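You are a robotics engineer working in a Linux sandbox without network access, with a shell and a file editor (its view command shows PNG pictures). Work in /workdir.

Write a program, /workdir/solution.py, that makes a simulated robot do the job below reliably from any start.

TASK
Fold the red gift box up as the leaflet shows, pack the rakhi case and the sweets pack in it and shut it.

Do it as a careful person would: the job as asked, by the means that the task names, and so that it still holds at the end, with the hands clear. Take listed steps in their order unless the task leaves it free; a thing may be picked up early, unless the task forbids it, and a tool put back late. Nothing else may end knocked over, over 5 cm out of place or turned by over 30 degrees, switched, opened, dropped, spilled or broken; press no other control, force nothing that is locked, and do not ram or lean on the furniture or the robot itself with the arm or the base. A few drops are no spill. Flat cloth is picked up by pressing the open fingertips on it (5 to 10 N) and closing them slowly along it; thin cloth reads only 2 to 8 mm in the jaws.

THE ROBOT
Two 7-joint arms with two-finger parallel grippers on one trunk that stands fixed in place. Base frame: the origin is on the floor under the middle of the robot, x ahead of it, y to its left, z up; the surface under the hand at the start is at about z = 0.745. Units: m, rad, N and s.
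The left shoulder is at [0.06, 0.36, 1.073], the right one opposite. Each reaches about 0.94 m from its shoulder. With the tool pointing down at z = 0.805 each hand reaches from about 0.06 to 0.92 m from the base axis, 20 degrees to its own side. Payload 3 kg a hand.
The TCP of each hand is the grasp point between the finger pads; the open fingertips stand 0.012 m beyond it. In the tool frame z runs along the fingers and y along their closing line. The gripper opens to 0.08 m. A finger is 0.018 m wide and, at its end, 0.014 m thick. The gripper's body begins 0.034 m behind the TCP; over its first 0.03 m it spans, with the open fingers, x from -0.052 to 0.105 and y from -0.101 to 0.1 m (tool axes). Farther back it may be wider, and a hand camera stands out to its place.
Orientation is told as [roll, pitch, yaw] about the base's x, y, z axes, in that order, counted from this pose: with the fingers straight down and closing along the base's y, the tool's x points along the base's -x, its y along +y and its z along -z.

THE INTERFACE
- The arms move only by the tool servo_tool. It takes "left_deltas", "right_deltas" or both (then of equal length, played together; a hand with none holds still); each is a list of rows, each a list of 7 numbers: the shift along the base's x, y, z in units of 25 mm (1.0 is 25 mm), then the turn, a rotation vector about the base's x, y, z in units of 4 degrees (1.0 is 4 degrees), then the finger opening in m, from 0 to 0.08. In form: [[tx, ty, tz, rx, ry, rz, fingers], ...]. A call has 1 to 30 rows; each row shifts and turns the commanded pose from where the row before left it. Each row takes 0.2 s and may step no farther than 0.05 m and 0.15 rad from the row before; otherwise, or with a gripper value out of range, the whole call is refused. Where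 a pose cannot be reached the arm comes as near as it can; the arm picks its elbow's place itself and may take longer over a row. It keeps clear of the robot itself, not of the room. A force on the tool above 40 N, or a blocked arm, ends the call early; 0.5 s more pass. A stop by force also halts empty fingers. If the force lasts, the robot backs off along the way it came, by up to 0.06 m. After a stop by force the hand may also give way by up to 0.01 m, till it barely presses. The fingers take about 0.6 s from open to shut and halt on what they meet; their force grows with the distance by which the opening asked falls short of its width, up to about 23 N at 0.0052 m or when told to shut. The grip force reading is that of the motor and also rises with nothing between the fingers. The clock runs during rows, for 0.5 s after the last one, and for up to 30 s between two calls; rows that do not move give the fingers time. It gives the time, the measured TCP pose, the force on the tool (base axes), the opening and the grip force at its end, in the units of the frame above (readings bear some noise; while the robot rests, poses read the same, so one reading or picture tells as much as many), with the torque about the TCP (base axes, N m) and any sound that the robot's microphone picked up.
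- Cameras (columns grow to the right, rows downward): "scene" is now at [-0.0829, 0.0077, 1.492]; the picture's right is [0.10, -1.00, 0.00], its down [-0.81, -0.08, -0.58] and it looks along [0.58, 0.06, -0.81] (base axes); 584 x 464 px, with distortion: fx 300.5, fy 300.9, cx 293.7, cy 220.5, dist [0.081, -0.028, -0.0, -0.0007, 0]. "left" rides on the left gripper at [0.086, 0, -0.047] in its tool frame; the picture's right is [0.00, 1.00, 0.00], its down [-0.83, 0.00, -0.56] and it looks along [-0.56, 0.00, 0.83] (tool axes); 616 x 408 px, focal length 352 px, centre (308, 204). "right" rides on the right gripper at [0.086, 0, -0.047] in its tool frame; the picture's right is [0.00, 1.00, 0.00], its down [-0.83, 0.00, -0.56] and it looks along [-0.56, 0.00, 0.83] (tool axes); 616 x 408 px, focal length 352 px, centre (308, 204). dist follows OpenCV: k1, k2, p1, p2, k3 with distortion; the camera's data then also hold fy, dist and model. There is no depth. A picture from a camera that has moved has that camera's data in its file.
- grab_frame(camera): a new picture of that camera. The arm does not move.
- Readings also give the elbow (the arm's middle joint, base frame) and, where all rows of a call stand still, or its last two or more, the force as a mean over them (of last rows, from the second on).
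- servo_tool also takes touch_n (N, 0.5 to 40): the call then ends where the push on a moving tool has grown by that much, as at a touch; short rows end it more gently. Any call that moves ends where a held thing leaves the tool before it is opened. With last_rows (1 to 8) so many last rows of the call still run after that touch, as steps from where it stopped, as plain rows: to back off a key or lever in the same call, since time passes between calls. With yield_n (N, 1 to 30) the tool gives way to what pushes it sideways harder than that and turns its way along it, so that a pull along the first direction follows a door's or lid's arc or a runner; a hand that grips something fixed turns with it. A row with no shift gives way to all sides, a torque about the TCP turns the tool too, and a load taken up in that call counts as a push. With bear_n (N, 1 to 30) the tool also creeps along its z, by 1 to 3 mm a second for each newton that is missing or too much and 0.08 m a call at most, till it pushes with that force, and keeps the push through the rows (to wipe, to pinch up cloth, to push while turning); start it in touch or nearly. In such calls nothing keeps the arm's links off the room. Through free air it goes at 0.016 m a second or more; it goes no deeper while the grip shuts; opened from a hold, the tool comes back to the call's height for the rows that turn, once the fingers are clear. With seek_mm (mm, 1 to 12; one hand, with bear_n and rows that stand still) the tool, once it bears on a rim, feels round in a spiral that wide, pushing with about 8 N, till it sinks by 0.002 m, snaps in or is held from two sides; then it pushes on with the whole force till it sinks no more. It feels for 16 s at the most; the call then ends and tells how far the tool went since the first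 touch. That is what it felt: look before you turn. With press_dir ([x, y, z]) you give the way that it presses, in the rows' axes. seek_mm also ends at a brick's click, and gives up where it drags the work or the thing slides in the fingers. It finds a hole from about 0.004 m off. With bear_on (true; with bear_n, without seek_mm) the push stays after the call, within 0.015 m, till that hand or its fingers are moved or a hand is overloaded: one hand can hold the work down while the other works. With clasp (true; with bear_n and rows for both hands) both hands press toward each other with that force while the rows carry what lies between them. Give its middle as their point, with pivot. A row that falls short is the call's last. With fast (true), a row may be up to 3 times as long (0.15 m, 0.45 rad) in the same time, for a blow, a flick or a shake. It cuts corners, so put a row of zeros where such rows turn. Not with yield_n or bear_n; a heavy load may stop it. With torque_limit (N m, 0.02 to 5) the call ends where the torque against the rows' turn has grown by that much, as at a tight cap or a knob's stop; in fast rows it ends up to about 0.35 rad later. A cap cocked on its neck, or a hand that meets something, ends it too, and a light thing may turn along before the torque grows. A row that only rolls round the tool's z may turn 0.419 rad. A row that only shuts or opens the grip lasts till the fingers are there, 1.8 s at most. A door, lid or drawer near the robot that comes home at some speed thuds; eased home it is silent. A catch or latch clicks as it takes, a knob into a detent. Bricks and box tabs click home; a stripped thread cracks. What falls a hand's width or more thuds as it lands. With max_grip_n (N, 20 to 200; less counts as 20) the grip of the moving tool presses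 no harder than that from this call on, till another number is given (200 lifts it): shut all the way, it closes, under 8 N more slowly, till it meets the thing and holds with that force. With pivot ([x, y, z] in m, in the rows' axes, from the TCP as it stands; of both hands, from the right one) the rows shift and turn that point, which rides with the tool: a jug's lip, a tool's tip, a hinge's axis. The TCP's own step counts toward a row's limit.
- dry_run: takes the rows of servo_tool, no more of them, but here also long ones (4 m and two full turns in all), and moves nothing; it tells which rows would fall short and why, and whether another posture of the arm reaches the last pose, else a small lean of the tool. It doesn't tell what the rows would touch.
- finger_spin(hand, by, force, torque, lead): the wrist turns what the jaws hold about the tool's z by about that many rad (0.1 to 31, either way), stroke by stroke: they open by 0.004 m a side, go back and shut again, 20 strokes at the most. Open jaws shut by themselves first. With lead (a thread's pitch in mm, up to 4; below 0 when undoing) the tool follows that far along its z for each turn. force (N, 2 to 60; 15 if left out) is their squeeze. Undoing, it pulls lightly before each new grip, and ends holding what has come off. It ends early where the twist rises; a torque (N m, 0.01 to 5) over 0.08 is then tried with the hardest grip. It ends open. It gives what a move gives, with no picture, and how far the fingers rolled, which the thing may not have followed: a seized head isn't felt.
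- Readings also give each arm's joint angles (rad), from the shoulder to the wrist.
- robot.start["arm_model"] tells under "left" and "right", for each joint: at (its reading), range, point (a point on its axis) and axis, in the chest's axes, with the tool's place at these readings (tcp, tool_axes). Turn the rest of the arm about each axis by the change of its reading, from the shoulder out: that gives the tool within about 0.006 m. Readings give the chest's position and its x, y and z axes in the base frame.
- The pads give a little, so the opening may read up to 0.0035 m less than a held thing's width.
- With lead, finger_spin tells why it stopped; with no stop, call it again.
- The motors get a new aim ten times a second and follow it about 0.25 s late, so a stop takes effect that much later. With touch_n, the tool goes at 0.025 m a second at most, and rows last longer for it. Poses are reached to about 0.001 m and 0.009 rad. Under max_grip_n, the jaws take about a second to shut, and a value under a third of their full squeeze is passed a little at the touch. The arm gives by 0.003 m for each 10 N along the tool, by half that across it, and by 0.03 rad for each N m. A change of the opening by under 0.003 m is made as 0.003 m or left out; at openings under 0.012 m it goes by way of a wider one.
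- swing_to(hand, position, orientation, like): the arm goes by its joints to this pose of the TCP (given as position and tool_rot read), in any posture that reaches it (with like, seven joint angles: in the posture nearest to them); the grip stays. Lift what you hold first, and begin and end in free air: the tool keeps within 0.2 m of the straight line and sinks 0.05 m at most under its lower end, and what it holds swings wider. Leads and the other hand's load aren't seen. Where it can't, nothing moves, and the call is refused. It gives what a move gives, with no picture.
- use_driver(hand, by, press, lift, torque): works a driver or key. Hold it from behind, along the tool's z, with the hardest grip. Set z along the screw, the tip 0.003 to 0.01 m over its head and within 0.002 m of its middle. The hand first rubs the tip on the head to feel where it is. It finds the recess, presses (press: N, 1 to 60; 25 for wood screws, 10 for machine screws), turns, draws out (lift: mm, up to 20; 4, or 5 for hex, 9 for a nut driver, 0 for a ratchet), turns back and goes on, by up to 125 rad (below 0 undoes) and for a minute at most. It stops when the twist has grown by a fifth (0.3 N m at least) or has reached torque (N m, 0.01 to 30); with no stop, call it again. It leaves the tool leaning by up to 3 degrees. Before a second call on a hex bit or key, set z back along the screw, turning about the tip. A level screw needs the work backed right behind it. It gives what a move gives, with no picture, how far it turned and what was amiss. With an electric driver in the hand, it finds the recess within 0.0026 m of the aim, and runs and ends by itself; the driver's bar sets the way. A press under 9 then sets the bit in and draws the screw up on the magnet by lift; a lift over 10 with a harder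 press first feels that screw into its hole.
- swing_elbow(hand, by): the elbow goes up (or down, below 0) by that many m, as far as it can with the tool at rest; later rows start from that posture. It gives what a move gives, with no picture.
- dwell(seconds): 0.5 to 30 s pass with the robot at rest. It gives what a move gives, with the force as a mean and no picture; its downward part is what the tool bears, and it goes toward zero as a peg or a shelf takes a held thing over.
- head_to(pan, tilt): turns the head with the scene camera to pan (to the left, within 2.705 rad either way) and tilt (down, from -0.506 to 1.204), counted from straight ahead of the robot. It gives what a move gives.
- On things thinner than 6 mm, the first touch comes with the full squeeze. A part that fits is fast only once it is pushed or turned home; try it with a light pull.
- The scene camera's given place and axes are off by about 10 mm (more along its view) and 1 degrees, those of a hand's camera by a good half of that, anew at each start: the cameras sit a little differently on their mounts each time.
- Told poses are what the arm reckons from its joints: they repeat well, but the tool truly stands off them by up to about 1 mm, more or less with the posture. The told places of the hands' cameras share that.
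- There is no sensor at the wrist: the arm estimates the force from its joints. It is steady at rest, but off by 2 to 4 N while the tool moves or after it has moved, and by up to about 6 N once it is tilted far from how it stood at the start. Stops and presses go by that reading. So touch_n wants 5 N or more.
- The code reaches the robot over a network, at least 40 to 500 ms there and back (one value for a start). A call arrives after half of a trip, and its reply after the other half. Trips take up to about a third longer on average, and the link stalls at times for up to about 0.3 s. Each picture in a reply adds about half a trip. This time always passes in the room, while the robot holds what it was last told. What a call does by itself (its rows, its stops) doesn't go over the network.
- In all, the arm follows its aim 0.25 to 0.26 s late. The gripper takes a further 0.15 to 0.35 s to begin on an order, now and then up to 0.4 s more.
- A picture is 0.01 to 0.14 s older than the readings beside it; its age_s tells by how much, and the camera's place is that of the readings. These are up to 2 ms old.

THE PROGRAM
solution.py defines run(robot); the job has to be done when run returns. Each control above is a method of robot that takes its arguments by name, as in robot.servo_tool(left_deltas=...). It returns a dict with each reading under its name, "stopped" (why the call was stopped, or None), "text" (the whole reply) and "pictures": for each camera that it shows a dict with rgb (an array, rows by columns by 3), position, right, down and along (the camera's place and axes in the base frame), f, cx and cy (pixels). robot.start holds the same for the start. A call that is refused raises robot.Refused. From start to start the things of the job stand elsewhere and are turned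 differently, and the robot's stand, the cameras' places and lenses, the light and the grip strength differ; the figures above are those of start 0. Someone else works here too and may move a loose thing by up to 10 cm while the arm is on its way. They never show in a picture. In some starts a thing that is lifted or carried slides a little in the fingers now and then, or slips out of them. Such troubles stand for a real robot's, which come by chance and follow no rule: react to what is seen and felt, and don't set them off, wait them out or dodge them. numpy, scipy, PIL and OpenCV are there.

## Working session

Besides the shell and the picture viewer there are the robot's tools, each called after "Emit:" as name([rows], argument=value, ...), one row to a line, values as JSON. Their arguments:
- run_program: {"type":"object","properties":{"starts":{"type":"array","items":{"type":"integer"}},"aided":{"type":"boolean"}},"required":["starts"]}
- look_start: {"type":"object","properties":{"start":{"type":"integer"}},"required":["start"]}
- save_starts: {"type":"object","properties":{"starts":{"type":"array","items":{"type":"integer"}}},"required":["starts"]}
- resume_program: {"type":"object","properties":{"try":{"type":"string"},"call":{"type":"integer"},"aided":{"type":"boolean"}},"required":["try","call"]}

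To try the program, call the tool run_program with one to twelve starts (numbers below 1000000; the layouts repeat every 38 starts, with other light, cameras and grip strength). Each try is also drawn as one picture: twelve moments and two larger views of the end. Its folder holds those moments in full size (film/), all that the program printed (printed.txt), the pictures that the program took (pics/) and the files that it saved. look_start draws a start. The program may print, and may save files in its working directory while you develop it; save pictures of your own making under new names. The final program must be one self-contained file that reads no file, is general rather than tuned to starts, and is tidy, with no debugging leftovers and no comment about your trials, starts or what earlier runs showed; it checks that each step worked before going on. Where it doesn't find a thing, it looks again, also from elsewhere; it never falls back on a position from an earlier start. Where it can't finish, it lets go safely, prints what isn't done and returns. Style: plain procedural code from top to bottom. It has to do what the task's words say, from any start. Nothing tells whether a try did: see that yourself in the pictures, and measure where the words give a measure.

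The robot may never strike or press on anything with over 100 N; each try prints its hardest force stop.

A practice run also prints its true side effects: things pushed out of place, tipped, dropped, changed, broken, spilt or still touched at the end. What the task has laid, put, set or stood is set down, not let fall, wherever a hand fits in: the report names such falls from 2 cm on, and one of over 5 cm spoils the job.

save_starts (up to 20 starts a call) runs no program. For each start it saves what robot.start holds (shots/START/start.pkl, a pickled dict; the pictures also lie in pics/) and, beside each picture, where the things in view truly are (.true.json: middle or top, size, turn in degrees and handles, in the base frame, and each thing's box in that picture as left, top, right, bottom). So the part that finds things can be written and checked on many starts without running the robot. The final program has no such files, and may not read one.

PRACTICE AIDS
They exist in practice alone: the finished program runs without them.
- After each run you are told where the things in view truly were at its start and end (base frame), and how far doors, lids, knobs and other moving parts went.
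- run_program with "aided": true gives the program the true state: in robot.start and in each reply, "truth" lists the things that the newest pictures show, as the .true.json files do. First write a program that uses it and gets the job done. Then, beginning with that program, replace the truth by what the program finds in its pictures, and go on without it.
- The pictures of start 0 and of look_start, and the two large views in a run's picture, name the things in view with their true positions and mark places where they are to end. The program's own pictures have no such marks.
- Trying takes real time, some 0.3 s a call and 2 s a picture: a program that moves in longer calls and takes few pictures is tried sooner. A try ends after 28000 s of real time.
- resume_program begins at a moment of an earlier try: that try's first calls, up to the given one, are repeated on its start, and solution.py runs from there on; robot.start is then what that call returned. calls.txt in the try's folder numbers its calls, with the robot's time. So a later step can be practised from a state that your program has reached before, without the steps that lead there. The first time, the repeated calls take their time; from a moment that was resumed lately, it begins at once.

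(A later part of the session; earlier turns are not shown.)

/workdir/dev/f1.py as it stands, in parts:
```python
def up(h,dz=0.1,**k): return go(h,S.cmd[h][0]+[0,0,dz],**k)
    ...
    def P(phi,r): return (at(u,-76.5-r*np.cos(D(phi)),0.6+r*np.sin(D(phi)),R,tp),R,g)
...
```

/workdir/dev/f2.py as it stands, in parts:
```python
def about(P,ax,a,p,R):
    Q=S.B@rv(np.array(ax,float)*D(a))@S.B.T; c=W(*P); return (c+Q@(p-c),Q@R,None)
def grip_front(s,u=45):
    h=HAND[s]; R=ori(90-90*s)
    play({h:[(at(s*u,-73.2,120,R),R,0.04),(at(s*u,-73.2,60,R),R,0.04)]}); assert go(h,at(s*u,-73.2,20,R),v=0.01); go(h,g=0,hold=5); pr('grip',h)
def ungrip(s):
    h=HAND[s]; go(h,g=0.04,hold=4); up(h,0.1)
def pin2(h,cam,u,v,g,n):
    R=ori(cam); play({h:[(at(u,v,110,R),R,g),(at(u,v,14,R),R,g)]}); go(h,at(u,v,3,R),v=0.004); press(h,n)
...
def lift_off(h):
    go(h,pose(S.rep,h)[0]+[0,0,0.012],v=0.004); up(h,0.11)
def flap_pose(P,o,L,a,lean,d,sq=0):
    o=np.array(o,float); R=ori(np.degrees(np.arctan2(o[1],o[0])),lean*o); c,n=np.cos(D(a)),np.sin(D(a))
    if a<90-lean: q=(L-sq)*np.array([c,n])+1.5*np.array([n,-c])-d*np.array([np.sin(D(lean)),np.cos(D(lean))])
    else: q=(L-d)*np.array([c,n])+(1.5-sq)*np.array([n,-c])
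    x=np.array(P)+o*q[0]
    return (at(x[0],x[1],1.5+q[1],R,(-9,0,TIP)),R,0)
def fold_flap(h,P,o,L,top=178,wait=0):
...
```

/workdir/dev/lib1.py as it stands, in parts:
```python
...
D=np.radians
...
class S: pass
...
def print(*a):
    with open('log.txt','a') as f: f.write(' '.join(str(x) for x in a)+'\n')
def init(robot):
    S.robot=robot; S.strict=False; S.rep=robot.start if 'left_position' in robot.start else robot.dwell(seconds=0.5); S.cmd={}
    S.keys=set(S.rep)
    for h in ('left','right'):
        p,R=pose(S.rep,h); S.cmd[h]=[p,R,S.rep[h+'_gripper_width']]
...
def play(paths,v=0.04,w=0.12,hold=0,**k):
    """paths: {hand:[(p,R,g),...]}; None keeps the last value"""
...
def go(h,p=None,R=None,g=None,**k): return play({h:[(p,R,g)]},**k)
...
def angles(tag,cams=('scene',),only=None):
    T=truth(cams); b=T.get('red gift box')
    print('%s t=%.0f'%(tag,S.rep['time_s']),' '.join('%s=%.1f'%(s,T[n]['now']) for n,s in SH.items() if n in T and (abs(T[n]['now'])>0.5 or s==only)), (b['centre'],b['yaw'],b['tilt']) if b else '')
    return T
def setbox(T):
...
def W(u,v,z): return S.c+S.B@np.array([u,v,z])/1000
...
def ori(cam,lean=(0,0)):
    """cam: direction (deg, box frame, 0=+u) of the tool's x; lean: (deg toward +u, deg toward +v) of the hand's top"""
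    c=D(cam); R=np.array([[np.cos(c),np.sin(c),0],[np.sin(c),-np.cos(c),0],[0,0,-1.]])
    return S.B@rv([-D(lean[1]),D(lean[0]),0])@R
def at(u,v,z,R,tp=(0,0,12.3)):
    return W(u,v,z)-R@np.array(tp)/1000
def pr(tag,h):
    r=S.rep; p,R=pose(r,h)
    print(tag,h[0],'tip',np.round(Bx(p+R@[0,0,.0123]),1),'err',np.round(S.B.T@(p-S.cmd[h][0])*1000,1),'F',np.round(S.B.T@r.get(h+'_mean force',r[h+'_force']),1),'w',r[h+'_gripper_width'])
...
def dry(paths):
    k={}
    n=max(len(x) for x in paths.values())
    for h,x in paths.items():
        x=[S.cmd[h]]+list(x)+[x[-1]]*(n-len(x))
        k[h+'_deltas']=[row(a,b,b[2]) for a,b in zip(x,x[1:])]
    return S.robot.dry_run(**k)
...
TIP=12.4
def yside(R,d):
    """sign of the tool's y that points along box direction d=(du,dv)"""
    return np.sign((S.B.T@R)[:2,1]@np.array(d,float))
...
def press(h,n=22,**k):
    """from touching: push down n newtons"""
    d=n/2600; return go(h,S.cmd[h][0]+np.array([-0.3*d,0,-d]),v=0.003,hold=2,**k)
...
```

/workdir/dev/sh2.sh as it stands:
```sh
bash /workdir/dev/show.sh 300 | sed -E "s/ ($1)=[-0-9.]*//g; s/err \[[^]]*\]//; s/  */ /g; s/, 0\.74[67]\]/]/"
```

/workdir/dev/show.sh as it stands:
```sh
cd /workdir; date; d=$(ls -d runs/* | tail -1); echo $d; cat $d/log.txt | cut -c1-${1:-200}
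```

Emit:
resume_program(try="033_start14", call=272, aided=true)

```text
start 14: the program ran to its end; ended at 490 s after 115 calls; force stops 0; side effects: none; picture: runs/035_start14/film.png
truly, at the start (base frame, m): red gift box middle [0.475, -0.02, 0.746], turned -89.0 degrees; rakhi case middle [0.553, 0.188, 0.754], turned -168.0 degrees; red gift box inside top [0.477, -0.02, 0.748], turned -89.0 degrees; sweets pack middle [0.553, -0.249, 0.754], turned 146.0 degrees; red gift box right back ear middle [0.576, -0.123, 0.746], turned to 0.0 degrees (shut 90.0, open 0.0); red gift box right side middle [0.477, -0.125, 0.746], turned to 0.0 degrees (shut 90.0, open 0.0); red gift box right lid wing middle [0.673, -0.111, 0.746], turned to 0.0 degrees (shut 90.0, open 0.0); red gift box right front ear middle [0.375, -0.126, 0.746], turned to -0.0 degrees (shut 90.0, open 0.0); red gift box back wall middle [0.575, -0.019, 0.746], turned to -0.0 degrees (shut 90.0, open 0.0); orange t-shirt middle [0.721, 0.405, 0.777], its own corners (two of the hem, then the upper outer ends) [[0.642, 0.4, 0.746], [0.714, 0.408, 0.746], [0.77, 0.306, 0.746], [0.666, 0.482, 0.746]], the middle of its top edge [0.805, 0.382, 0.75], 20% lying open; red gift box left back ear middle [0.572, 0.085, 0.746], turned to 0.0 degrees (shut 90.0, open 0.0); red gift box left lid wing middle [0.67, 0.077, 0.746], turned to 0.0 degrees (shut 90.0, open 0.0); red gift box lid middle [0.669, -0.017, 0.746], turned to 0.0 degrees (shut 90.0, open 0.0); red gift box left side middle [0.474, 0.084, 0.746], turned to 0.0 degrees (shut 90.0, open 0.0); red gift box front wall middle [0.376, -0.022, 0.746], turned to -0.0 degrees (shut 90.0, open 0.0); red gift box wall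 top middle [0.35, -0.023, 0.746], turned to -0.0 degrees (shut 90.0, open 0.0)
truly, at the end (base frame, m): red gift box middle [0.481, -0.022, 0.747], turned -89.0 degrees; rakhi case middle [0.553, 0.188, 0.754], turned -168.0 degrees; red gift box inside top [0.483, -0.022, 0.748], turned -89.0 degrees; sweets pack middle [0.553, -0.249, 0.754], turned 146.0 degrees; red gift box left lid wing middle [0.676, 0.058, 0.764], turned to 88.5 degrees (shut 90.0, open 0.0); red gift box right back ear middle [0.558, -0.077, 0.769], turned to 83.3 degrees (shut 90.0, open 0.0); red gift box lid middle [0.674, -0.019, 0.746], turned to 0.0 degrees (shut 90.0, open 0.0); red gift box left back ear middle [0.556, 0.035, 0.769], turned to 83.2 degrees (shut 90.0, open 0.0); red gift box right side middle [0.482, -0.104, 0.769], turned to 90.1 degrees (shut 90.0, open 0.0); red gift box right lid wing middle [0.678, -0.096, 0.764], turned to 89.2 degrees (shut 90.0, open 0.0); red gift box lid flap middle [0.763, -0.018, 0.751], turned to 13.0 degrees (shut 90.0, open 0.0); red gift box back wall middle [0.58, -0.021, 0.747], turned to -0.0 degrees (shut 90.0, open 0.0); red gift box left side middle [0.48, 0.059, 0.769], turned to 90.0 degrees (shut 90.0, open 0.0); red gift box wall top middle [0.407, -0.024, 0.792], turned to 89.3 degrees (shut 90.0, open 0.0); red gift box inner wall middle [0.411, -0.023, 0.769], turned to 89.8 degrees (shut 90.0, open 0.0); red gift box front wall middle [0.404, -0.024, 0.769], turned to 89.3 degrees (shut 90.0, open 0.0)
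truly, parts that move: red gift box right back ear turns from 90 (shut) to 0 (open) degrees: 0 at the start, 0 to 83.6 on the way, 83.3 at the end; red gift box right side turns from 90 (shut) to 0 (open) degrees: 0 at the start, 0 to 90.1 on the way, 90.1 at the end; red gift box right lid wing turns from 90 (shut) to 0 (open) degrees: 0 at the start, 0 to 172 on the way, 89.2 at the end; red gift box right front ear turns from 90 (shut) to 0 (open) degrees: -0 at the start, -0 to 89.6 on the way, 89.6 at the end; red gift box back wall turns from 90 (shut) to 0 (open) degrees: -0 at the start, -2.3 to 0.6 on the way, -0 at the end; red gift box left back ear turns from 90 (shut) to 0 (open) degrees: 0 at the start, 0 to 83.5 on the way, 83.2 at the end; red gift box left lid wing turns from 90 (shut) to 0 (open) degrees: 0 at the start, 0 to 172 on the way, 88.5 at the end; red gift box lid turns from 90 (shut) to 0 (open) degrees: 0 at the start, 0 to 2.3 on the way, 0 at the end
```

```bash
bash /workdir/dev/sh2.sh 'LS|RS|LBE|RBE|LFE|RFE|FW|WT|IW'
```

```text
Fri Jan 1 14:16:01 UTC 2027
runs/035_start14
start t=350 LW=1.3 ([0.482, -0.023], -89.0, 0)
grip l tip [-59.8 -73.1 20.3] F [ 0.3 -1. 1. ] w 0.0097
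top t=366 BW=-2.3 LID=2.0 LW=1.3 RW=37.9 ([0.482, -0.043, 0.8], -89.0, 39)
back t=372 LW=1.3 RW=18.1 ([0.482, -0.024, 0.748], -89.0, 1)
top t=385 BW=-1.5 LID=2.3 LW=1.3 RW=18.1 FL=29.3 ([0.517, -0.023, 0.878], -89.0, 30)
back t=394 LW=1.3 RW=18.1 FL=13.1 ([0.483, -0.023], -89.0, 0)
FL t=402 LW=1.3 RW=18.0 FL=13.1 ([0.482, -0.023], -89.0, 0)
grip r tip [ 45.7 -72.7 19.6] F [ 0.7 1.3 -0.4] w 0.0095
top t=417 BW=-1.0 LID=0.8 LW=37.3 RW=18.0 FL=13.1 ([0.482, -0.002, 0.798], -90.0, 39)
back t=424 LW=17.7 FL=13.1 ([0.483, -0.022, 0.748], -89.0, 1)
LW t=431 LW=17.7 RW=18.0 ([0.483, -0.022], -89.0, 0)
30 r tip [115.3 205.1 9.6] F [ 4.6 2.5 -2.6] w 0.0
 t=443 LW=17.7 RW=30.3 FL=13.0 ([0.483, -0.022], -89.0, 0)
60 r tip [105.3 205.4 21.4] F [ 6.7 -2.3 -1.3] w 0.0
 t=445 LW=17.7 RW=54.7 FL=13.0 ([0.483, -0.022], -89.0, 0)
178 r tip [ 58.7 205.3 6.9] F [ 3.2 -3.7 12.3] w 0.0
 t=453 LW=17.7 RW=172.0 FL=13.0 ([0.483, -0.022], -89.0, 0)
rel t=457 LW=17.7 RW=89.2 FL=13.0 ([0.483, -0.022], -89.0, 0)
RW t=460 LW=17.7 RW=89.2 FL=13.0 ([0.482, -0.022], -89.0, 0)
30 l tip [-115.7 203.8 9.8] F [-3.7 1.6 -1.9] w 0.0
 t=472 LW=29.7 RW=89.2 FL=13.0 ([0.482, -0.022], -89.0, 0)
60 l tip [-104.9 203.7 22.1] F [-6.3 -1.1 0.2] w 0.0
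 t=474 LW=55.9 RW=89.2 FL=13.0 ([0.482, -0.022], -89.0, 0)
178 l tip [-57.8 204.8 7.1] F [-2.5 -1. 12.8] w 0.0
 t=482 LW=172.0 RW=89.2 FL=13.0 ([0.482, -0.022], -89.0, 0)
rel t=485 LW=88.5 RW=89.2 FL=13.0 ([0.482, -0.022], -89.0, 0)
LW t=490 LW=88.5 RW=89.2 FL=13.0 ([0.481, -0.022], -89.0, 0)
```

```bash
cd /workdir/dev; tail -1 ../runs/035_start14/calls.txt; cat > e22.py <<'EOF'
def run(robot):
    init(robot)
    setbox(angles('start',('scene',)))
    go('right',W(170,280,150),ori(90))
    pin2('left',-90,-10,170,0.06,26); fold_flap('right',(0,264.8),(0,1),35.7,wait=25); lift_off('left'); go('right',W(170,280,170)); go('left',W(-170,100,170),ori(180)); go('right',W(200,100,170),ori(0)); setbox(angles('FL',('scene',)))
    grip_front(1,40); h='right'; p,R,_=S.cmd[h]
    for dv in (0,-80):
        r=dry({h:[(lambda x:(x[0]+S.B@[0,dv/1000,0],x[1],0))(about((0,76.5,1.5),(-1,0,0),a,p,R)) for a in (0,15,30,45,60,75,90)]}); print(r['text'][:600])
EOF
cat lib1.py f1.py f2.py e22.py > ../solution.py
```

```text
387 490.1 s grab_frame
```

Emit:
resume_program(try="035_start14", call=387, aided=true)

```text
start 14: the program crashed; ended at 503 s after 6 calls; force stops 0; side effects: post box lid is still touched; picture: runs/036_start14/film.png
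truly, at the start (base frame, m): red gift box middle [0.475, -0.02, 0.746], turned -89.0 degrees; rakhi case middle [0.553, 0.188, 0.754], turned -168.0 degrees; red gift box inside top [0.477, -0.02, 0.748], turned -89.0 degrees; sweets pack middle [0.553, -0.249, 0.754], turned 146.0 degrees; red gift box right back ear middle [0.576, -0.123, 0.746], turned to 0.0 degrees (shut 90.0, open 0.0); red gift box right side middle [0.477, -0.125, 0.746], turned to 0.0 degrees (shut 90.0, open 0.0); red gift box right lid wing middle [0.673, -0.111, 0.746], turned to 0.0 degrees (shut 90.0, open 0.0); red gift box right front ear middle [0.375, -0.126, 0.746], turned to -0.0 degrees (shut 90.0, open 0.0); red gift box back wall middle [0.575, -0.019, 0.746], turned to -0.0 degrees (shut 90.0, open 0.0); orange t-shirt middle [0.721, 0.405, 0.777], its own corners (two of the hem, then the upper outer ends) [[0.642, 0.4, 0.746], [0.714, 0.408, 0.746], [0.77, 0.306, 0.746], [0.666, 0.482, 0.746]], the middle of its top edge [0.805, 0.382, 0.75], 20% lying open; red gift box left back ear middle [0.572, 0.085, 0.746], turned to 0.0 degrees (shut 90.0, open 0.0); red gift box left lid wing middle [0.67, 0.077, 0.746], turned to 0.0 degrees (shut 90.0, open 0.0); red gift box lid middle [0.669, -0.017, 0.746], turned to 0.0 degrees (shut 90.0, open 0.0); red gift box left side middle [0.474, 0.084, 0.746], turned to 0.0 degrees (shut 90.0, open 0.0); red gift box front wall middle [0.376, -0.022, 0.746], turned to -0.0 degrees (shut 90.0, open 0.0); red gift box wall top middle [0.35, -0.023, 0.746], turned to -0.0 degrees (shut 90.0, open 0.0)
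truly, at the end (base frame, m): red gift box middle [0.481, -0.022, 0.747], turned -89.0 degrees; rakhi case middle [0.553, 0.188, 0.754], turned -168.0 degrees; red gift box inside top [0.483, -0.022, 0.748], turned -89.0 degrees; sweets pack middle [0.553, -0.249, 0.754], turned 146.0 degrees; red gift box lid middle [0.674, -0.019, 0.746], turned to 0.0 degrees (shut 90.0, open 0.0); red gift box back wall middle [0.58, -0.021, 0.746], turned to -0.0 degrees (shut 90.0, open 0.0); red gift box left lid wing middle [0.676, 0.058, 0.764], turned to 88.5 degrees (shut 90.0, open 0.0); red gift box right lid wing middle [0.678, -0.096, 0.764], turned to 89.2 degrees (shut 90.0, open 0.0); red gift box left back ear middle [0.556, 0.035, 0.769], turned to 83.2 degrees (shut 90.0, open 0.0); red gift box lid flap middle [0.763, -0.018, 0.751], turned to 13.0 degrees (shut 90.0, open 0.0); red gift box right back ear middle [0.558, -0.077, 0.769], turned to 83.3 degrees (shut 90.0, open 0.0); gift box leaflet middle [0.943, -0.082, 0.878], turned -96.0 degrees; red gift box left side middle [0.48, 0.059, 0.769], turned to 90.0 degrees (shut 90.0, open 0.0); red gift box right side middle [0.482, -0.104, 0.769], turned to 90.1 degrees (shut 90.0, open 0.0); red gift box inner wall middle [0.411, -0.023, 0.769], turned to 89.8 degrees (shut 90.0, open 0.0); red gift box wall top middle [0.407, -0.024, 0.792], turned to 89.3 degrees (shut 90.0, open 0.0)
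truly, parts that move: red gift box right back ear turns from 90 (shut) to 0 (open) degrees: 0 at the start, 0 to 83.6 on the way, 83.3 at the end; red gift box right side turns from 90 (shut) to 0 (open) degrees: 0 at the start, 0 to 90.1 on the way, 90.1 at the end; red gift box right lid wing turns from 90 (shut) to 0 (open) degrees: 0 at the start, 0 to 172 on the way, 89.2 at the end; red gift box right front ear turns from 90 (shut) to 0 (open) degrees: -0 at the start, -0 to 89.6 on the way, 89.6 at the end; red gift box back wall turns from 90 (shut) to 0 (open) degrees: -0 at the start, -2.3 to 0.9 on the way, -0 at the end; red gift box left back ear turns from 90 (shut) to 0 (open) degrees: 0 at the start, 0 to 83.5 on the way, 83.2 at the end; red gift box left lid wing turns from 90 (shut) to 0 (open) degrees: 0 at the start, 0 to 172 on the way, 88.5 at the end; red gift box lid turns from 90 (shut) to 0 (open) degrees: 0 at the start, 0 to 2.3 on the way, 0 at the end
Traceback (most recent call last):
  File "solution.py", line 222, in run
    pin2('left',-90,-10,170,0.06,26); fold_flap('right',(0,264.8),(0,1),35.7,wait=25); lift_off('left'); go('right',W(170,280,170)); go('left',W(-170,100,170),ori(180)); go('right',W(200,100,170),ori(0)); setbox(angles('FL',('scene',)))
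                                      ~~~~~~~~~^^^^^^^^^^^^^^^^^^^^^^^^^^^^^^^^^^^^^^
  File "solution.py", line 211, in fold_flap
    assert play({h:[st(L+8,110),st(L+8,14)]}); assert go(h,*st(L+5,3.3),v=0.004)
           ~~~~^^^^^^^^^^^^^^^^^^^^^^^^^^^^^^
AssertionError
```

```bash
bash /workdir/dev/sh2.sh 'LS|RS|LBE|RBE|LFE|RFE|FW|WT|IW'; tail -2 /workdir/runs/036_start14/calls.txt
```

```text
Fri Jan 1 14:23:22 UTC 2027
runs/036_start14
start t=490 LW=88.5 RW=89.2 FL=13.0 ([0.481, -0.022], -89.0, 0)
NOTE right hand out of reach, approached as far as the arm can: row 4 (row 4: the arm is stretched; short by 0.018 m and 0.017 rad)
392 501.0 s servo_tool
393 502.6 s servo_tool
```

```bash
cd /workdir/dev; cat > e22.py <<'EOF'
def run(robot):
    init(robot)
    setbox(angles('start',('scene',)))
    grip_front(1,20); go('right',S.cmd['right'][0]+S.B@[0,-0.09,0.001],v=0.01); ungrip(1); go('right',W(200,50,170)); setbox(angles('pull',('scene',)))
    go('right',W(170,280,150),ori(90))
    pin2('left',-90,-10,170,0.06,26); fold_flap('right',(15,264.8),(0,1),35.7,wait=25); lift_off('left'); go('right',W(170,280,170)); go('left',W(-170,100,170),ori(180)); go('right',W(200,100,170),ori(0)); setbox(angles('FL',('scene',)))
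    grip_front(1,40); h='right'; p,R,_=S.cmd[h]
    for dv in (0,80):
        r=dry({h:[(lambda x:(x[0]+S.B@[0,dv/1000,0],x[1],0))(about((0,76.5,1.5),(-1,0,0),a,p,R)) for a in (0,15,30,45,60,75,90)]}); print(r['text'][:600])
EOF
cat lib1.py f1.py f2.py e22.py > ../solution.py
```

```text
(no output)
```

Emit:
resume_program(try="035_start14", call=387, aided=true)

```text
start 14: the program crashed; ended at 519 s after 14 calls; force stops 0; side effects: post box lid is still touched; picture: runs/037_start14/film.png
truly, at the start (base frame, m): red gift box middle [0.475, -0.02, 0.746], turned -89.0 degrees; rakhi case middle [0.553, 0.188, 0.754], turned -168.0 degrees; red gift box inside top [0.477, -0.02, 0.748], turned -89.0 degrees; sweets pack middle [0.553, -0.249, 0.754], turned 146.0 degrees; red gift box right back ear middle [0.576, -0.123, 0.746], turned to 0.0 degrees (shut 90.0, open 0.0); red gift box right side middle [0.477, -0.125, 0.746], turned to 0.0 degrees (shut 90.0, open 0.0); red gift box right lid wing middle [0.673, -0.111, 0.746], turned to 0.0 degrees (shut 90.0, open 0.0); red gift box right front ear middle [0.375, -0.126, 0.746], turned to -0.0 degrees (shut 90.0, open 0.0); red gift box back wall middle [0.575, -0.019, 0.746], turned to -0.0 degrees (shut 90.0, open 0.0); orange t-shirt middle [0.721, 0.405, 0.777], its own corners (two of the hem, then the upper outer ends) [[0.642, 0.4, 0.746], [0.714, 0.408, 0.746], [0.77, 0.306, 0.746], [0.666, 0.482, 0.746]], the middle of its top edge [0.805, 0.382, 0.75], 20% lying open; red gift box left back ear middle [0.572, 0.085, 0.746], turned to 0.0 degrees (shut 90.0, open 0.0); red gift box left lid wing middle [0.67, 0.077, 0.746], turned to 0.0 degrees (shut 90.0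, open 0.0); red gift box lid middle [0.669, -0.017, 0.746], turned to 0.0 degrees (shut 90.0, open 0.0); red gift box left side middle [0.474, 0.084, 0.746], turned to 0.0 degrees (shut 90.0, open 0.0); red gift box front wall middle [0.376, -0.022, 0.746], turned to -0.0 degrees (shut 90.0, open 0.0); red gift box wall top middle [0.35, -0.023, 0.746], turned to -0.0 degrees (shut 90.0, open 0.0)
truly, at the end (base frame, m): red gift box middle [0.391, -0.024, 0.747], turned -89.0 degrees; rakhi case middle [0.553, 0.188, 0.754], turned -168.0 degrees; red gift box inside top [0.393, -0.023, 0.748], turned -89.0 degrees; sweets pack middle [0.553, -0.249, 0.754], turned 146.0 degrees; red gift box lid middle [0.584, -0.02, 0.746], turned to 0.0 degrees (shut 90.0, open 0.0); red gift box left lid wing middle [0.586, 0.057, 0.764], turned to 88.5 degrees (shut 90.0, open 0.0); red gift box back wall middle [0.49, -0.022, 0.747], turned to -0.0 degrees (shut 90.0, open 0.0); red gift box lid flap middle [0.673, -0.019, 0.751], turned to 13.0 degrees (shut 90.0, open 0.0); red gift box right lid wing middle [0.589, -0.097, 0.764], turned to 89.2 degrees (shut 90.0, open 0.0); red gift box left back ear middle [0.467, 0.034, 0.769], turned to 83.2 degrees (shut 90.0, open 0.0); red gift box right back ear middle [0.468, -0.078, 0.769], turned to 83.3 degrees (shut 90.0, open 0.0); red gift box left side middle [0.39, 0.058, 0.769], turned to 90.0 degrees (shut 90.0, open 0.0); red gift box right side middle [0.393, -0.105, 0.769], turned to 90.1 degrees (shut 90.0, open 0.0); gift box leaflet middle [0.943, -0.082, 0.878], turned -96.0 degrees; red gift box wall top middle [0.318, -0.025, 0.792], turned to 88.4 degrees (shut 90.0, open 0.0); red gift box front wall middle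 [0.314, -0.025, 0.769], turned to 89.4 degrees (shut 90.0, open 0.0)
truly, parts that move: red gift box right back ear turns from 90 (shut) to 0 (open) degrees: 0 at the start, 0 to 83.3 on the way, 83.3 at the end; red gift box right side turns from 90 (shut) to 0 (open) degrees: 0 at the start, 0 to 90.1 on the way, 90.1 at the end; red gift box right lid wing turns from 90 (shut) to 0 (open) degrees: 0 at the start, 0 to 89.2 on the way, 89.2 at the end; red gift box right front ear turns from 90 (shut) to 0 (open) degrees: -0 at the start, -0 to -0 on the way, -0 at the end; red gift box back wall turns from 90 (shut) to 0 (open) degrees: -0 at the start, -0 to -0 on the way, -0 at the end; red gift box left back ear turns from 90 (shut) to 0 (open) degrees: 0 at the start, 0 to 83.2 on the way, 83.2 at the end; red gift box left lid wing turns from 90 (shut) to 0 (open) degrees: 0 at the start, 0 to 88.5 on the way, 88.5 at the end; red gift box lid turns from 90 (shut) to 0 (open) degrees: 0 at the start, 0 to 0.1 on the way, 0 at the end
Traceback (most recent call last):
  File "solution.py", line 223, in run
    pin2('left',-90,-10,170,0.06,26); fold_flap('right',(15,264.8),(0,1),35.7,wait=25); lift_off('left'); go('right',W(170,280,170)); go('left',W(-170,100,170),ori(180)); go('right',W(200,100,170),ori(0)); setbox(angles('FL',('scene',)))
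                                      ~~~~~~~~~^^^^^^^^^^^^^^^^^^^^^^^^^^^^^^^^^^^^^^^
  File "solution.py", line 211, in fold_flap
    assert play({h:[st(L+8,110),st(L+8,14)]}); assert go(h,*st(L+5,3.3),v=0.004)
           ~~~~^^^^^^^^^^^^^^^^^^^^^^^^^^^^^^
AssertionError
```

```bash
bash /workdir/dev/sh2.sh 'LS|RS|LBE|RBE|LFE|RFE|FW|WT|IW'; tail -2 /workdir/runs/037_start14/calls.txt
```

```text
Fri Jan 1 14:25:40 UTC 2027
runs/037_start14
start t=490 LW=88.5 RW=89.2 FL=13.0 ([0.481, -0.022], -89.0, 0)
grip r tip [ 19.9 -73. 20.2] F [-0.9 1. -0.2] w 0.0097
pull t=504 LW=88.5 RW=89.2 FL=13.0 ([0.391, -0.024], -89.0, 0)
STOP stopped in row 8 (right hand): the arm was blocked (forearm on the other arm); the commanded pose is now the measured one
400 514.8 s servo_tool
401 518.6 s servo_tool
```

```bash
cd /workdir; ls runs/037_start14/film; python3 -c "
from PIL import Image
i=Image.open('runs/037_start14/film.png'); print(i.size)"
```

```text
00_490s.png
01_490s.png
02_490s.png
03_490s.png
04_490s.png
05_490s.png
06_490s.png
07_504s.png
08_504s.png
09_504s.png
10_519s.png
11_519s.png
(1280, 1000)
```

View /workdir/runs/037_start14/film.png

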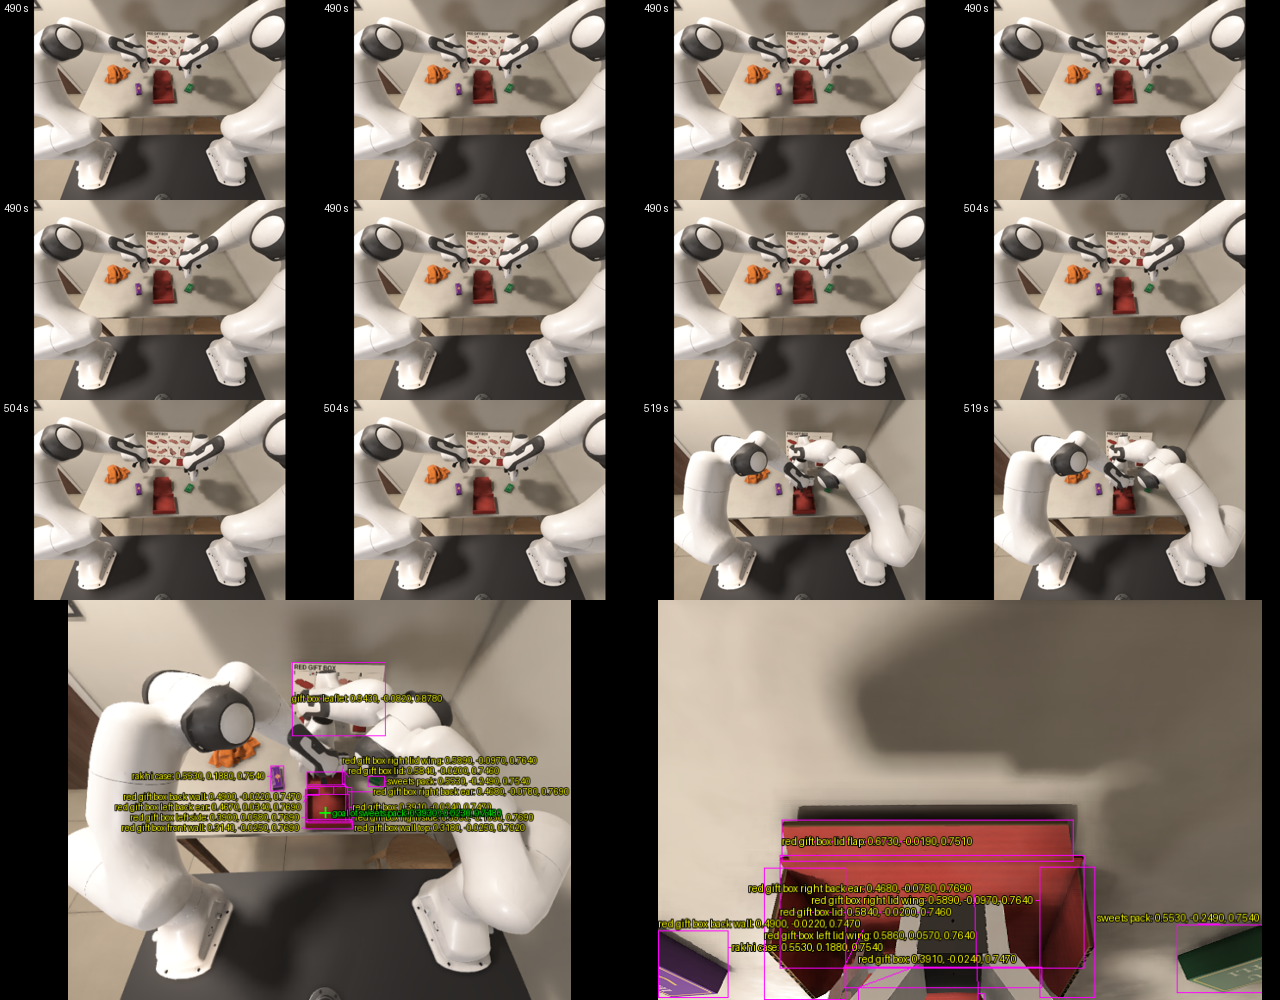

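```bash
cd /workdir/dev; python3 - <<'EOF'
s=open('f2.py').read()
a=s.index('def flap_pose')
s=s[:a]+'''def edge_pose(h,P,o,r,z,lean):
    o=np.array(o,float); R=ori(0 if h=='right' else 180,lean*o); x=np.array(P)+o*r
    tp=(-9,0,TIP) if o[0] else (0,-13.2*yside(R,o),TIP)
    return (at(x[0],x[1],z,R,tp),R,0)
def flap_pose(h,P,o,L,a,lean,d,sq=0):
    c,n=np.cos(D(a)),np.sin(D(a))
    if a<90-lean: q=(L-sq)*np.array([c,n])+1.5*np.array([n,-c])-d*np.array([np.sin(D(lean)),np.cos(D(lean))])
    else: q=(L-d)*np.array([c,n])+(1.5-sq)*np.array([n,-c])
    return edge_pose(h,P,o,q[0],1.5+q[1],lean)
def fold_flap(h,P,o,L,top=178,wait=0):
    z0=3.3 if o[0] else 4.8
    assert play({h:[edge_pose(h,P,o,L+8,110,10),edge_pose(h,P,o,L+8,14,10)]}); assert go(h,*edge_pose(h,P,o,L+5,z0,10),v=0.004)
    for x in ((14,10,4.4 if o[0] else 3.5,2),(20,13,4,3),(30,17,4.5,3),(45,17,6,2),(60,17,8,1),(75,17,9,0),(90,17,9,0),(105,17,9,0),(120,17,9,0),(135,17,9,0),(150,17,9,0),(165,12,9,0),(top,8,9,0)):
        assert go(h,*flap_pose(h,P,o,L,*x),v=0.006)
        if x[0] in (30,60,top): pr(str(x[0]),h); angles('',(h,))
    if wait: S.robot.dwell(seconds=wait)
    play({h:[flap_pose(h,P,o,L,a,17,9) for a in (165,150,135,120,105,90,75)]},v=0.012)
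    go(h,S.cmd[h][0]+S.B@[o[0]*0.02,o[1]*0.02,0.09]); angles('rel',(h,))
'''
open('f2.py','w').write(s)
EOF
cat > e22.py <<'EOF'
def run(robot):
    init(robot)
    setbox(angles('pull',('scene',)))
    go('right',W(170,280,150))
    pin2('left',180,-50,175,0.07,26); fold_flap('right',(50,264.8),(0,1),35.7,wait=25); lift_off('left'); play({'right':[(W(200,100,170),ori(0),0)],'left':[(W(-200,100,170),ori(180),0)]}); setbox(angles('FL',('scene',)))
    grip_front(1,40); h='right'; p,R,_=S.cmd[h]
    for dv in (0,80):
        r=dry({h:[(lambda x:(x[0]+S.B@[0,dv/1000,0],x[1],0))(about((0,76.5,1.5),(-1,0,0),a,p,R)) for a in (0,15,30,45,60,75,90)]}); print(r['text'][:600])
EOF
cat lib1.py f1.py f2.py e22.py > ../solution.py; grep -n grab ../runs/037_start14/calls.txt | tail -2
```

```text
388:388 490.3 s grab_frame
396:396 504.4 s grab_frame
```

Emit:
resume_program(try="037_start14", call=396, aided=true)

```text
start 14: the program ran to its end; ended at 569 s after 36 calls; force stops 0; side effects: post box front is still touched; post box inner is still touched; picture: runs/038_start14/film.png
truly, at the start (base frame, m): red gift box middle [0.475, -0.02, 0.746], turned -89.0 degrees; rakhi case middle [0.553, 0.188, 0.754], turned -168.0 degrees; red gift box inside top [0.477, -0.02, 0.748], turned -89.0 degrees; sweets pack middle [0.553, -0.249, 0.754], turned 146.0 degrees; red gift box right back ear middle [0.576, -0.123, 0.746], turned to 0.0 degrees (shut 90.0, open 0.0); red gift box right side middle [0.477, -0.125, 0.746], turned to 0.0 degrees (shut 90.0, open 0.0); red gift box right lid wing middle [0.673, -0.111, 0.746], turned to 0.0 degrees (shut 90.0, open 0.0); red gift box right front ear middle [0.375, -0.126, 0.746], turned to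 -0.0 degrees (shut 90.0, open 0.0); red gift box back wall middle [0.575, -0.019, 0.746], turned to -0.0 degrees (shut 90.0, open 0.0); orange t-shirt middle [0.721, 0.405, 0.777], its own corners (two of the hem, then the upper outer ends) [[0.642, 0.4, 0.746], [0.714, 0.408, 0.746], [0.77, 0.306, 0.746], [0.666, 0.482, 0.746]], the middle of its top edge [0.805, 0.382, 0.75], 20% lying open; red gift box left back ear middle [0.572, 0.085, 0.746], turned to 0.0 degrees (shut 90.0, open 0.0); red gift box left lid wing middle [0.67, 0.077, 0.746], turned to 0.0 degrees (shut 90.0, open 0.0); red gift box lid middle [0.669, -0.017, 0.746], turned to 0.0 degrees (shut 90.0, open 0.0); red gift box left side middle [0.474, 0.084, 0.746], turned to 0.0 degrees (shut 90.0, open 0.0); red gift box front wall middle [0.376, -0.022, 0.746], turned to -0.0 degrees (shut 90.0, open 0.0); red gift box wall top middle [0.35, -0.023, 0.746], turned to -0.0 degrees (shut 90.0, open 0.0)
truly, at the end (base frame, m): red gift box middle [0.389, -0.024, 0.747], turned -90.0 degrees; rakhi case middle [0.553, 0.188, 0.754], turned -168.0 degrees; red gift box inside top [0.391, -0.024, 0.748], turned -90.0 degrees; sweets pack middle [0.553, -0.249, 0.754], turned 146.0 degrees; red gift box right front ear middle [0.316, -0.077, 0.769], turned to 89.6 degrees (shut 90.0, open 0.0); red gift box inner wall middle [0.319, -0.024, 0.77], turned to 92.0 degrees (shut 90.0, open 0.0); red gift box front wall middle [0.313, -0.024, 0.769], turned to 89.5 degrees (shut 90.0, open 0.0); red gift box wall top middle [0.316, -0.024, 0.792], turned to 88.6 degrees (shut 90.0, open 0.0); red gift box right side middle [0.39, -0.105, 0.769], turned to 90.1 degrees (shut 90.0, open 0.0); red gift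 box left side middle [0.389, 0.058, 0.769], turned to 90.0 degrees (shut 90.0, open 0.0); red gift box right back ear middle [0.466, -0.079, 0.769], turned to 83.2 degrees (shut 90.0, open 0.0); red gift box left back ear middle [0.465, 0.033, 0.769], turned to 83.2 degrees (shut 90.0, open 0.0); red gift box back wall middle [0.489, -0.023, 0.747], turned to 0.0 degrees (shut 90.0, open 0.0); red gift box left lid wing middle [0.585, 0.055, 0.764], turned to 88.5 degrees (shut 90.0, open 0.0); red gift box lid middle [0.583, -0.022, 0.747], turned to 0.0 degrees (shut 90.0, open 0.0); red gift box right lid wing middle [0.586, -0.099, 0.764], turned to 89.2 degrees (shut 90.0, open 0.0)
truly, parts that move: red gift box right back ear turns from 90 (shut) to 0 (open) degrees: 0 at the start, 0 to 83.3 on the way, 83.2 at the end; red gift box right side turns from 90 (shut) to 0 (open) degrees: 0 at the start, 0 to 90.1 on the way, 90.1 at the end; red gift box right lid wing turns from 90 (shut) to 0 (open) degrees: 0 at the start, 0 to 89.2 on the way, 89.2 at the end; red gift box right front ear turns from 90 (shut) to 0 (open) degrees: -0 at the start, -0 to 89.6 on the way, 89.6 at the end; red gift box back wall turns from 90 (shut) to 0 (open) degrees: -0 at the start, -0.1 to -0 on the way, 0 at the end; red gift box left back ear turns from 90 (shut) to 0 (open) degrees: 0 at the start, 0 to 83.2 on the way, 83.2 at the end; red gift box left lid wing turns from 90 (shut) to 0 (open) degrees: 0 at the start, 0 to 88.5 on the way, 88.5 at the end; red gift box lid turns from 90 (shut) to 0 (open) degrees: 0 at the start, 0 to 0.1 on the way, 0 at the end
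```

```bash
bash /workdir/dev/sh2.sh 'LS|RS|LBE|RBE|LFE|RFE|FW|WT|IW'; tail -4 /workdir/runs/038_start14/calls.txt
```

```text
Fri Jan 1 14:28:35 UTC 2027
runs/038_start14
pull t=504 LW=88.5 RW=89.2 FL=13.0 ([0.391, -0.024], -89.0, 0)
30 r tip [ 50.4 307.2 9.7] F [ 3. 6.9 -3.5] w 0.0
 t=517 LW=88.5 RW=89.2 FL=26.8 ([0.39, -0.023], -90.0, 0)
60 r tip [ 50.6 296.9 22.3] F [0.8 9.6 1.5] w 0.0
 t=519 LW=88.5 RW=89.2 FL=53.3 ([0.39, -0.023], -90.0, 0)
178 r tip [ 48.7 251.4 4.7] F [ 1.4 -1.2 4.8] w 0.0
 t=528 LW=88.5 RW=89.2 FL=171.8 ([0.39, -0.023], -90.0, 0)
rel t=556 LW=88.5 RW=89.2 FL=103.6 ([0.39, -0.023], -90.0, 0)
FL t=562 LW=88.5 RW=89.2 FL=103.6 ([0.389, -0.024], -89.0, 0)
grip r tip [ 39.1 -73.3 18.8] F [-0.3 -0.3 -2.7] w 0.0097
every row is in reach
right hand would fall short: row 7 (row 7: the arm is stretched; short by 0.034 m and 0.227 rad; no clear posture reaches the last pose from here)
429 566.0 s servo_tool
430 568.3 s servo_tool
431 568.4 s dry_run
432 568.5 s dry_run
```

```bash
cd /workdir/dev; cat >> f2.py <<'EOF'
def e2(a): return np.array([np.cos(D(a)),np.sin(D(a))])
def lid_pose(b,l,s,lean,gap=0,u=35):
    R=ori(90,(0,lean)); q=np.array([76.5,1.5])+45.1*e2(b)+(1.5+gap)*e2(b+l-90)
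    if b+l<90-lean: q=q+143.2*e2(b+l)-(143.2-s)*e2(90-lean)
    else: q=q+s*e2(b+l)
    return (at(u,q[0],q[1],R,(-9,0,TIP)),R,0)
def brace(u=-50):
    R=ori(-90,(0,-32)); P=lambda dz:(at(u,-78,48+dz,R,(-3,0,TIP)),R,0)
    assert play({'left':[P(90),P(10)]}); assert go('left',*P(0),v=0.004); press('left',16); pr('brace','left')
EOF
cat > e23.py <<'EOF'
def run(robot):
    init(robot)
    setbox(angles('start',('scene',)))
    h='right'; go(h,g=0.03,hold=3); go(h,at(40,-73.2,9,ori(0)),v=0.004); go(h,g=0,hold=4); p,R,_=S.cmd[h]
    for a in (15,30,45,60,75,88):
        assert play({h:[about((0,76.5,1.5),(-1,0,0),x,p,R) for x in (a-8,a)]},v=0.015,hold=2); pr('tilt%d'%a,h); angles('',('scene',h))
    robot.dwell(seconds=10)
    assert play({h:[about((0,76.5,1.5),(-1,0,0),x,p,R) for x in np.linspace(80,0,11)]},v=0.015,hold=2); pr('down',h); ungrip(1); go(h,W(220,100,200)); setbox(angles('rest',('scene',)))
EOF
cat lib1.py f1.py f2.py e23.py > ../solution.py
```

```text
(no output)
```

Emit:
resume_program(try="038_start14", call=432, aided=true)

```text
start 14: the program ran to its end; ended at 608 s after 28 calls; force stops 0; side effects: none; picture: runs/039_start14/film.png
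truly, at the start (base frame, m): red gift box middle [0.475, -0.02, 0.746], turned -89.0 degrees; rakhi case middle [0.553, 0.188, 0.754], turned -168.0 degrees; red gift box inside top [0.477, -0.02, 0.748], turned -89.0 degrees; sweets pack middle [0.553, -0.249, 0.754], turned 146.0 degrees; red gift box right back ear middle [0.576, -0.123, 0.746], turned to 0.0 degrees (shut 90.0, open 0.0); red gift box right side middle [0.477, -0.125, 0.746], turned to 0.0 degrees (shut 90.0, open 0.0); red gift box right lid wing middle [0.673, -0.111, 0.746], turned to 0.0 degrees (shut 90.0, open 0.0); red gift box right front ear middle [0.375, -0.126, 0.746], turned to -0.0 degrees (shut 90.0, open 0.0); red gift box back wall middle [0.575, -0.019, 0.746], turned to -0.0 degrees (shut 90.0, open 0.0); orange t-shirt middle [0.721, 0.405, 0.777], its own corners (two of the hem, then the upper outer ends) [[0.642, 0.4, 0.746], [0.714, 0.408, 0.746], [0.77, 0.306, 0.746], [0.666, 0.482, 0.746]], the middle of its top edge [0.805, 0.382, 0.75], 20% lying open; red gift box left back ear middle [0.572, 0.085, 0.746], turned to 0.0 degrees (shut 90.0, open 0.0); red gift box left lid wing middle [0.67, 0.077, 0.746], turned to 0.0 degrees (shut 90.0, open 0.0); red gift box lid middle [0.669, -0.017, 0.746], turned to 0.0 degrees (shut 90.0, open 0.0); red gift box left side middle [0.474, 0.084, 0.746], turned to 0.0 degrees (shut 90.0, open 0.0); red gift box front wall middle [0.376, -0.022, 0.746], turned to -0.0 degrees (shut 90.0, open 0.0); red gift box wall top middle [0.35, -0.023, 0.746], turned to -0.0 degrees (shut 90.0, open 0.0)
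truly, at the end (base frame, m): red gift box middle [0.389, -0.023, 0.746], turned -89.0 degrees; rakhi case middle [0.553, 0.188, 0.754], turned -168.0 degrees; red gift box inside top [0.391, -0.023, 0.748], turned -89.0 degrees; sweets pack middle [0.553, -0.249, 0.754], turned 146.0 degrees; red gift box left lid wing middle [0.548, 0.057, 0.833], turned to 88.5 degrees (shut 90.0, open 0.0); red gift box right lid wing middle [0.55, -0.098, 0.833], turned to 89.2 degrees (shut 90.0, open 0.0); red gift box left back ear middle [0.464, 0.035, 0.769], turned to 85.3 degrees (shut 90.0, open 0.0); red gift box left side middle [0.388, 0.059, 0.769], turned to 89.7 degrees (shut 90.0, open 0.0); red gift box lid flap middle [0.6, -0.02, 0.873], turned to 103.5 degrees (shut 90.0, open 0.0); red gift box lid middle [0.558, -0.021, 0.818], turned to -0.3 degrees (shut 90.0, open 0.0); red gift box right back ear middle [0.465, -0.078, 0.769], turned to 85.4 degrees (shut 90.0, open 0.0); red gift box right side middle [0.39, -0.104, 0.769], turned to 89.8 degrees (shut 90.0, open 0.0); red gift box back wall middle [0.483, -0.022, 0.76], turned to 38.1 degrees (shut 90.0, open 0.0); red gift box wall top middle [0.315, -0.023, 0.792], turned to 86.8 degrees (shut 90.0, open 0.0); red gift box inner wall middle [0.319, -0.023, 0.77], turned to 92.2 degrees (shut 90.0, open 0.0); red gift box front wall middle [0.312, -0.024, 0.769], turned to 89.4 degrees (shut 90.0, open 0.0)
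truly, parts that move: red gift box right back ear turns from 90 (shut) to 0 (open) degrees: 0 at the start, 0 to 89.3 on the way, 85.4 at the end; red gift box right side turns from 90 (shut) to 0 (open) degrees: 0 at the start, 0 to 90.1 on the way, 89.8 at the end; red gift box right lid wing turns from 90 (shut) to 0 (open) degrees: 0 at the start, 0 to 89.2 on the way, 89.2 at the end; red gift box right front ear turns from 90 (shut) to 0 (open) degrees: -0 at the start, -0 to 90 on the way, 89.6 at the end; red gift box back wall turns from 90 (shut) to 0 (open) degrees: -0 at the start, -0.1 to 85.7 on the way, 38.1 at the end; red gift box left back ear turns from 90 (shut) to 0 (open) degrees: 0 at the start, 0 to 86.7 on the way, 85.3 at the end; red gift box left lid wing turns from 90 (shut) to 0 (open) degrees: 0 at the start, 0 to 88.5 on the way, 88.5 at the end; red gift box lid turns from 90 (shut) to 0 (open) degrees: 0 at the start, -0.3 to 9 on the way, -0.3 at the end
```

```bash
bash /workdir/dev/sh2.sh 'LS|RS|LBE|RBE|LFE|RFE|FW|WT|IW'; tail -2 /workdir/runs/039_start14/calls.txt
```

```text
Fri Jan 1 14:56:30 UTC 2027
runs/039_start14
start t=568 LW=88.5 RW=89.2 FL=103.6 ([0.389, -0.024], -90.0, 0)
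tilt15 r tip [ 40. -66.8 47.8] F [ 1.3 -0.2 -1.2] w 0.0094
 t=575 BW=8.2 LID=5.3 LW=88.5 RW=89.2 FL=103.5 ([0.392, -0.023, 0.769], -90.0, 14)
tilt30 r tip [ 39.9 -49. 83.4] F [-0. 1.2 -2.7] w 0.0095
 t=578 BW=18.7 LID=8.5 LW=88.5 RW=89.2 FL=103.5 ([0.403, -0.023, 0.788], -89.0, 27)
tilt45 r tip [ 40.3 -24. 113.3] F [ 1.5 1.6 -3.4] w 0.0097
 t=580 BW=32.1 LID=9.0 LW=88.5 RW=89.2 FL=103.5 ([0.416, -0.023, 0.804], -90.0, 41)
tilt60 r tip [ 40.6 7.8 135.6] F [ 1.1 0.9 -0.9] w 0.0097
 t=582 BW=50.8 LID=5.7 LW=88.5 RW=89.2 FL=103.5 ([0.432, -0.023, 0.815], -90.0, 56)
tilt75 r tip [ 40.7 45.2 148.4] F [ 1.1 1.9 -1.2] w 0.0095
 t=584 BW=70.8 LID=1.5 LW=88.5 RW=89.2 FL=103.5 ([0.45, -0.023, 0.821], -90.0, 72)
tilt88 r tip [ 40.5 78.3 152.3] F [2.2 1.6 0.3] w 0.0095
 t=586 BW=85.5 LW=88.5 RW=89.2 FL=103.5 ([0.466, -0.023, 0.823], -90.0, 86)
down r tip [ 40.3 -73.6 9.7] F [ 2.5 1.1 -2.4] w 0.0094
rest t=608 BW=38.1 LW=88.5 RW=89.2 FL=103.5 ([0.389, -0.023], -89.0, 0)
459 607.7 s servo_tool
460 607.8 s grab_frame
```

```bash
cd /workdir/dev; cat > e24.py <<'EOF'
def run(robot):
    init(robot)
    setbox(angles('start',('scene',)))
    h='right'
    p,R,_=lid_pose(38,0,123,30,22)
    assert play({h:[(W(200,250,200),ori(90),0),(p+[0,0,0.07],R,0),(p,R,0)]})
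    go('left',W(-150,-100,170),ori(-90)); brace()
    for x in ((38,0,123,30),(48,5,123,30),(58,10,123,30),(66,14,120,30),(74,19,118,32),(82,24,115,35),(88,26,85,35),(90,30,60,35),(90,38,60,33),(90,46,60,30),(90,54,60,26),(90,62,60,20),(90,70,60,14),(90,78,60,8),(90,84,60,3),(90,90,60,0),(90,94,60,0)):
        ok=go(h,*lid_pose(*x),v=0.008,hold=1); pr(str(x[:2]),h); angles('',(h,'left'))
        if not ok: return
    up(h,0.01,v=0.004); angles('rel',(h,'left')); up(h,0.1); angles('rel',(h,'left')); lift_off('left'); play({'right':[(W(200,0,170),ori(0),0)],'left':[(W(-200,0,170),ori(180),0)]}); angles('end')
EOF
cat lib1.py f1.py f2.py e24.py > ../solution.py
```

```text
(no output)
```

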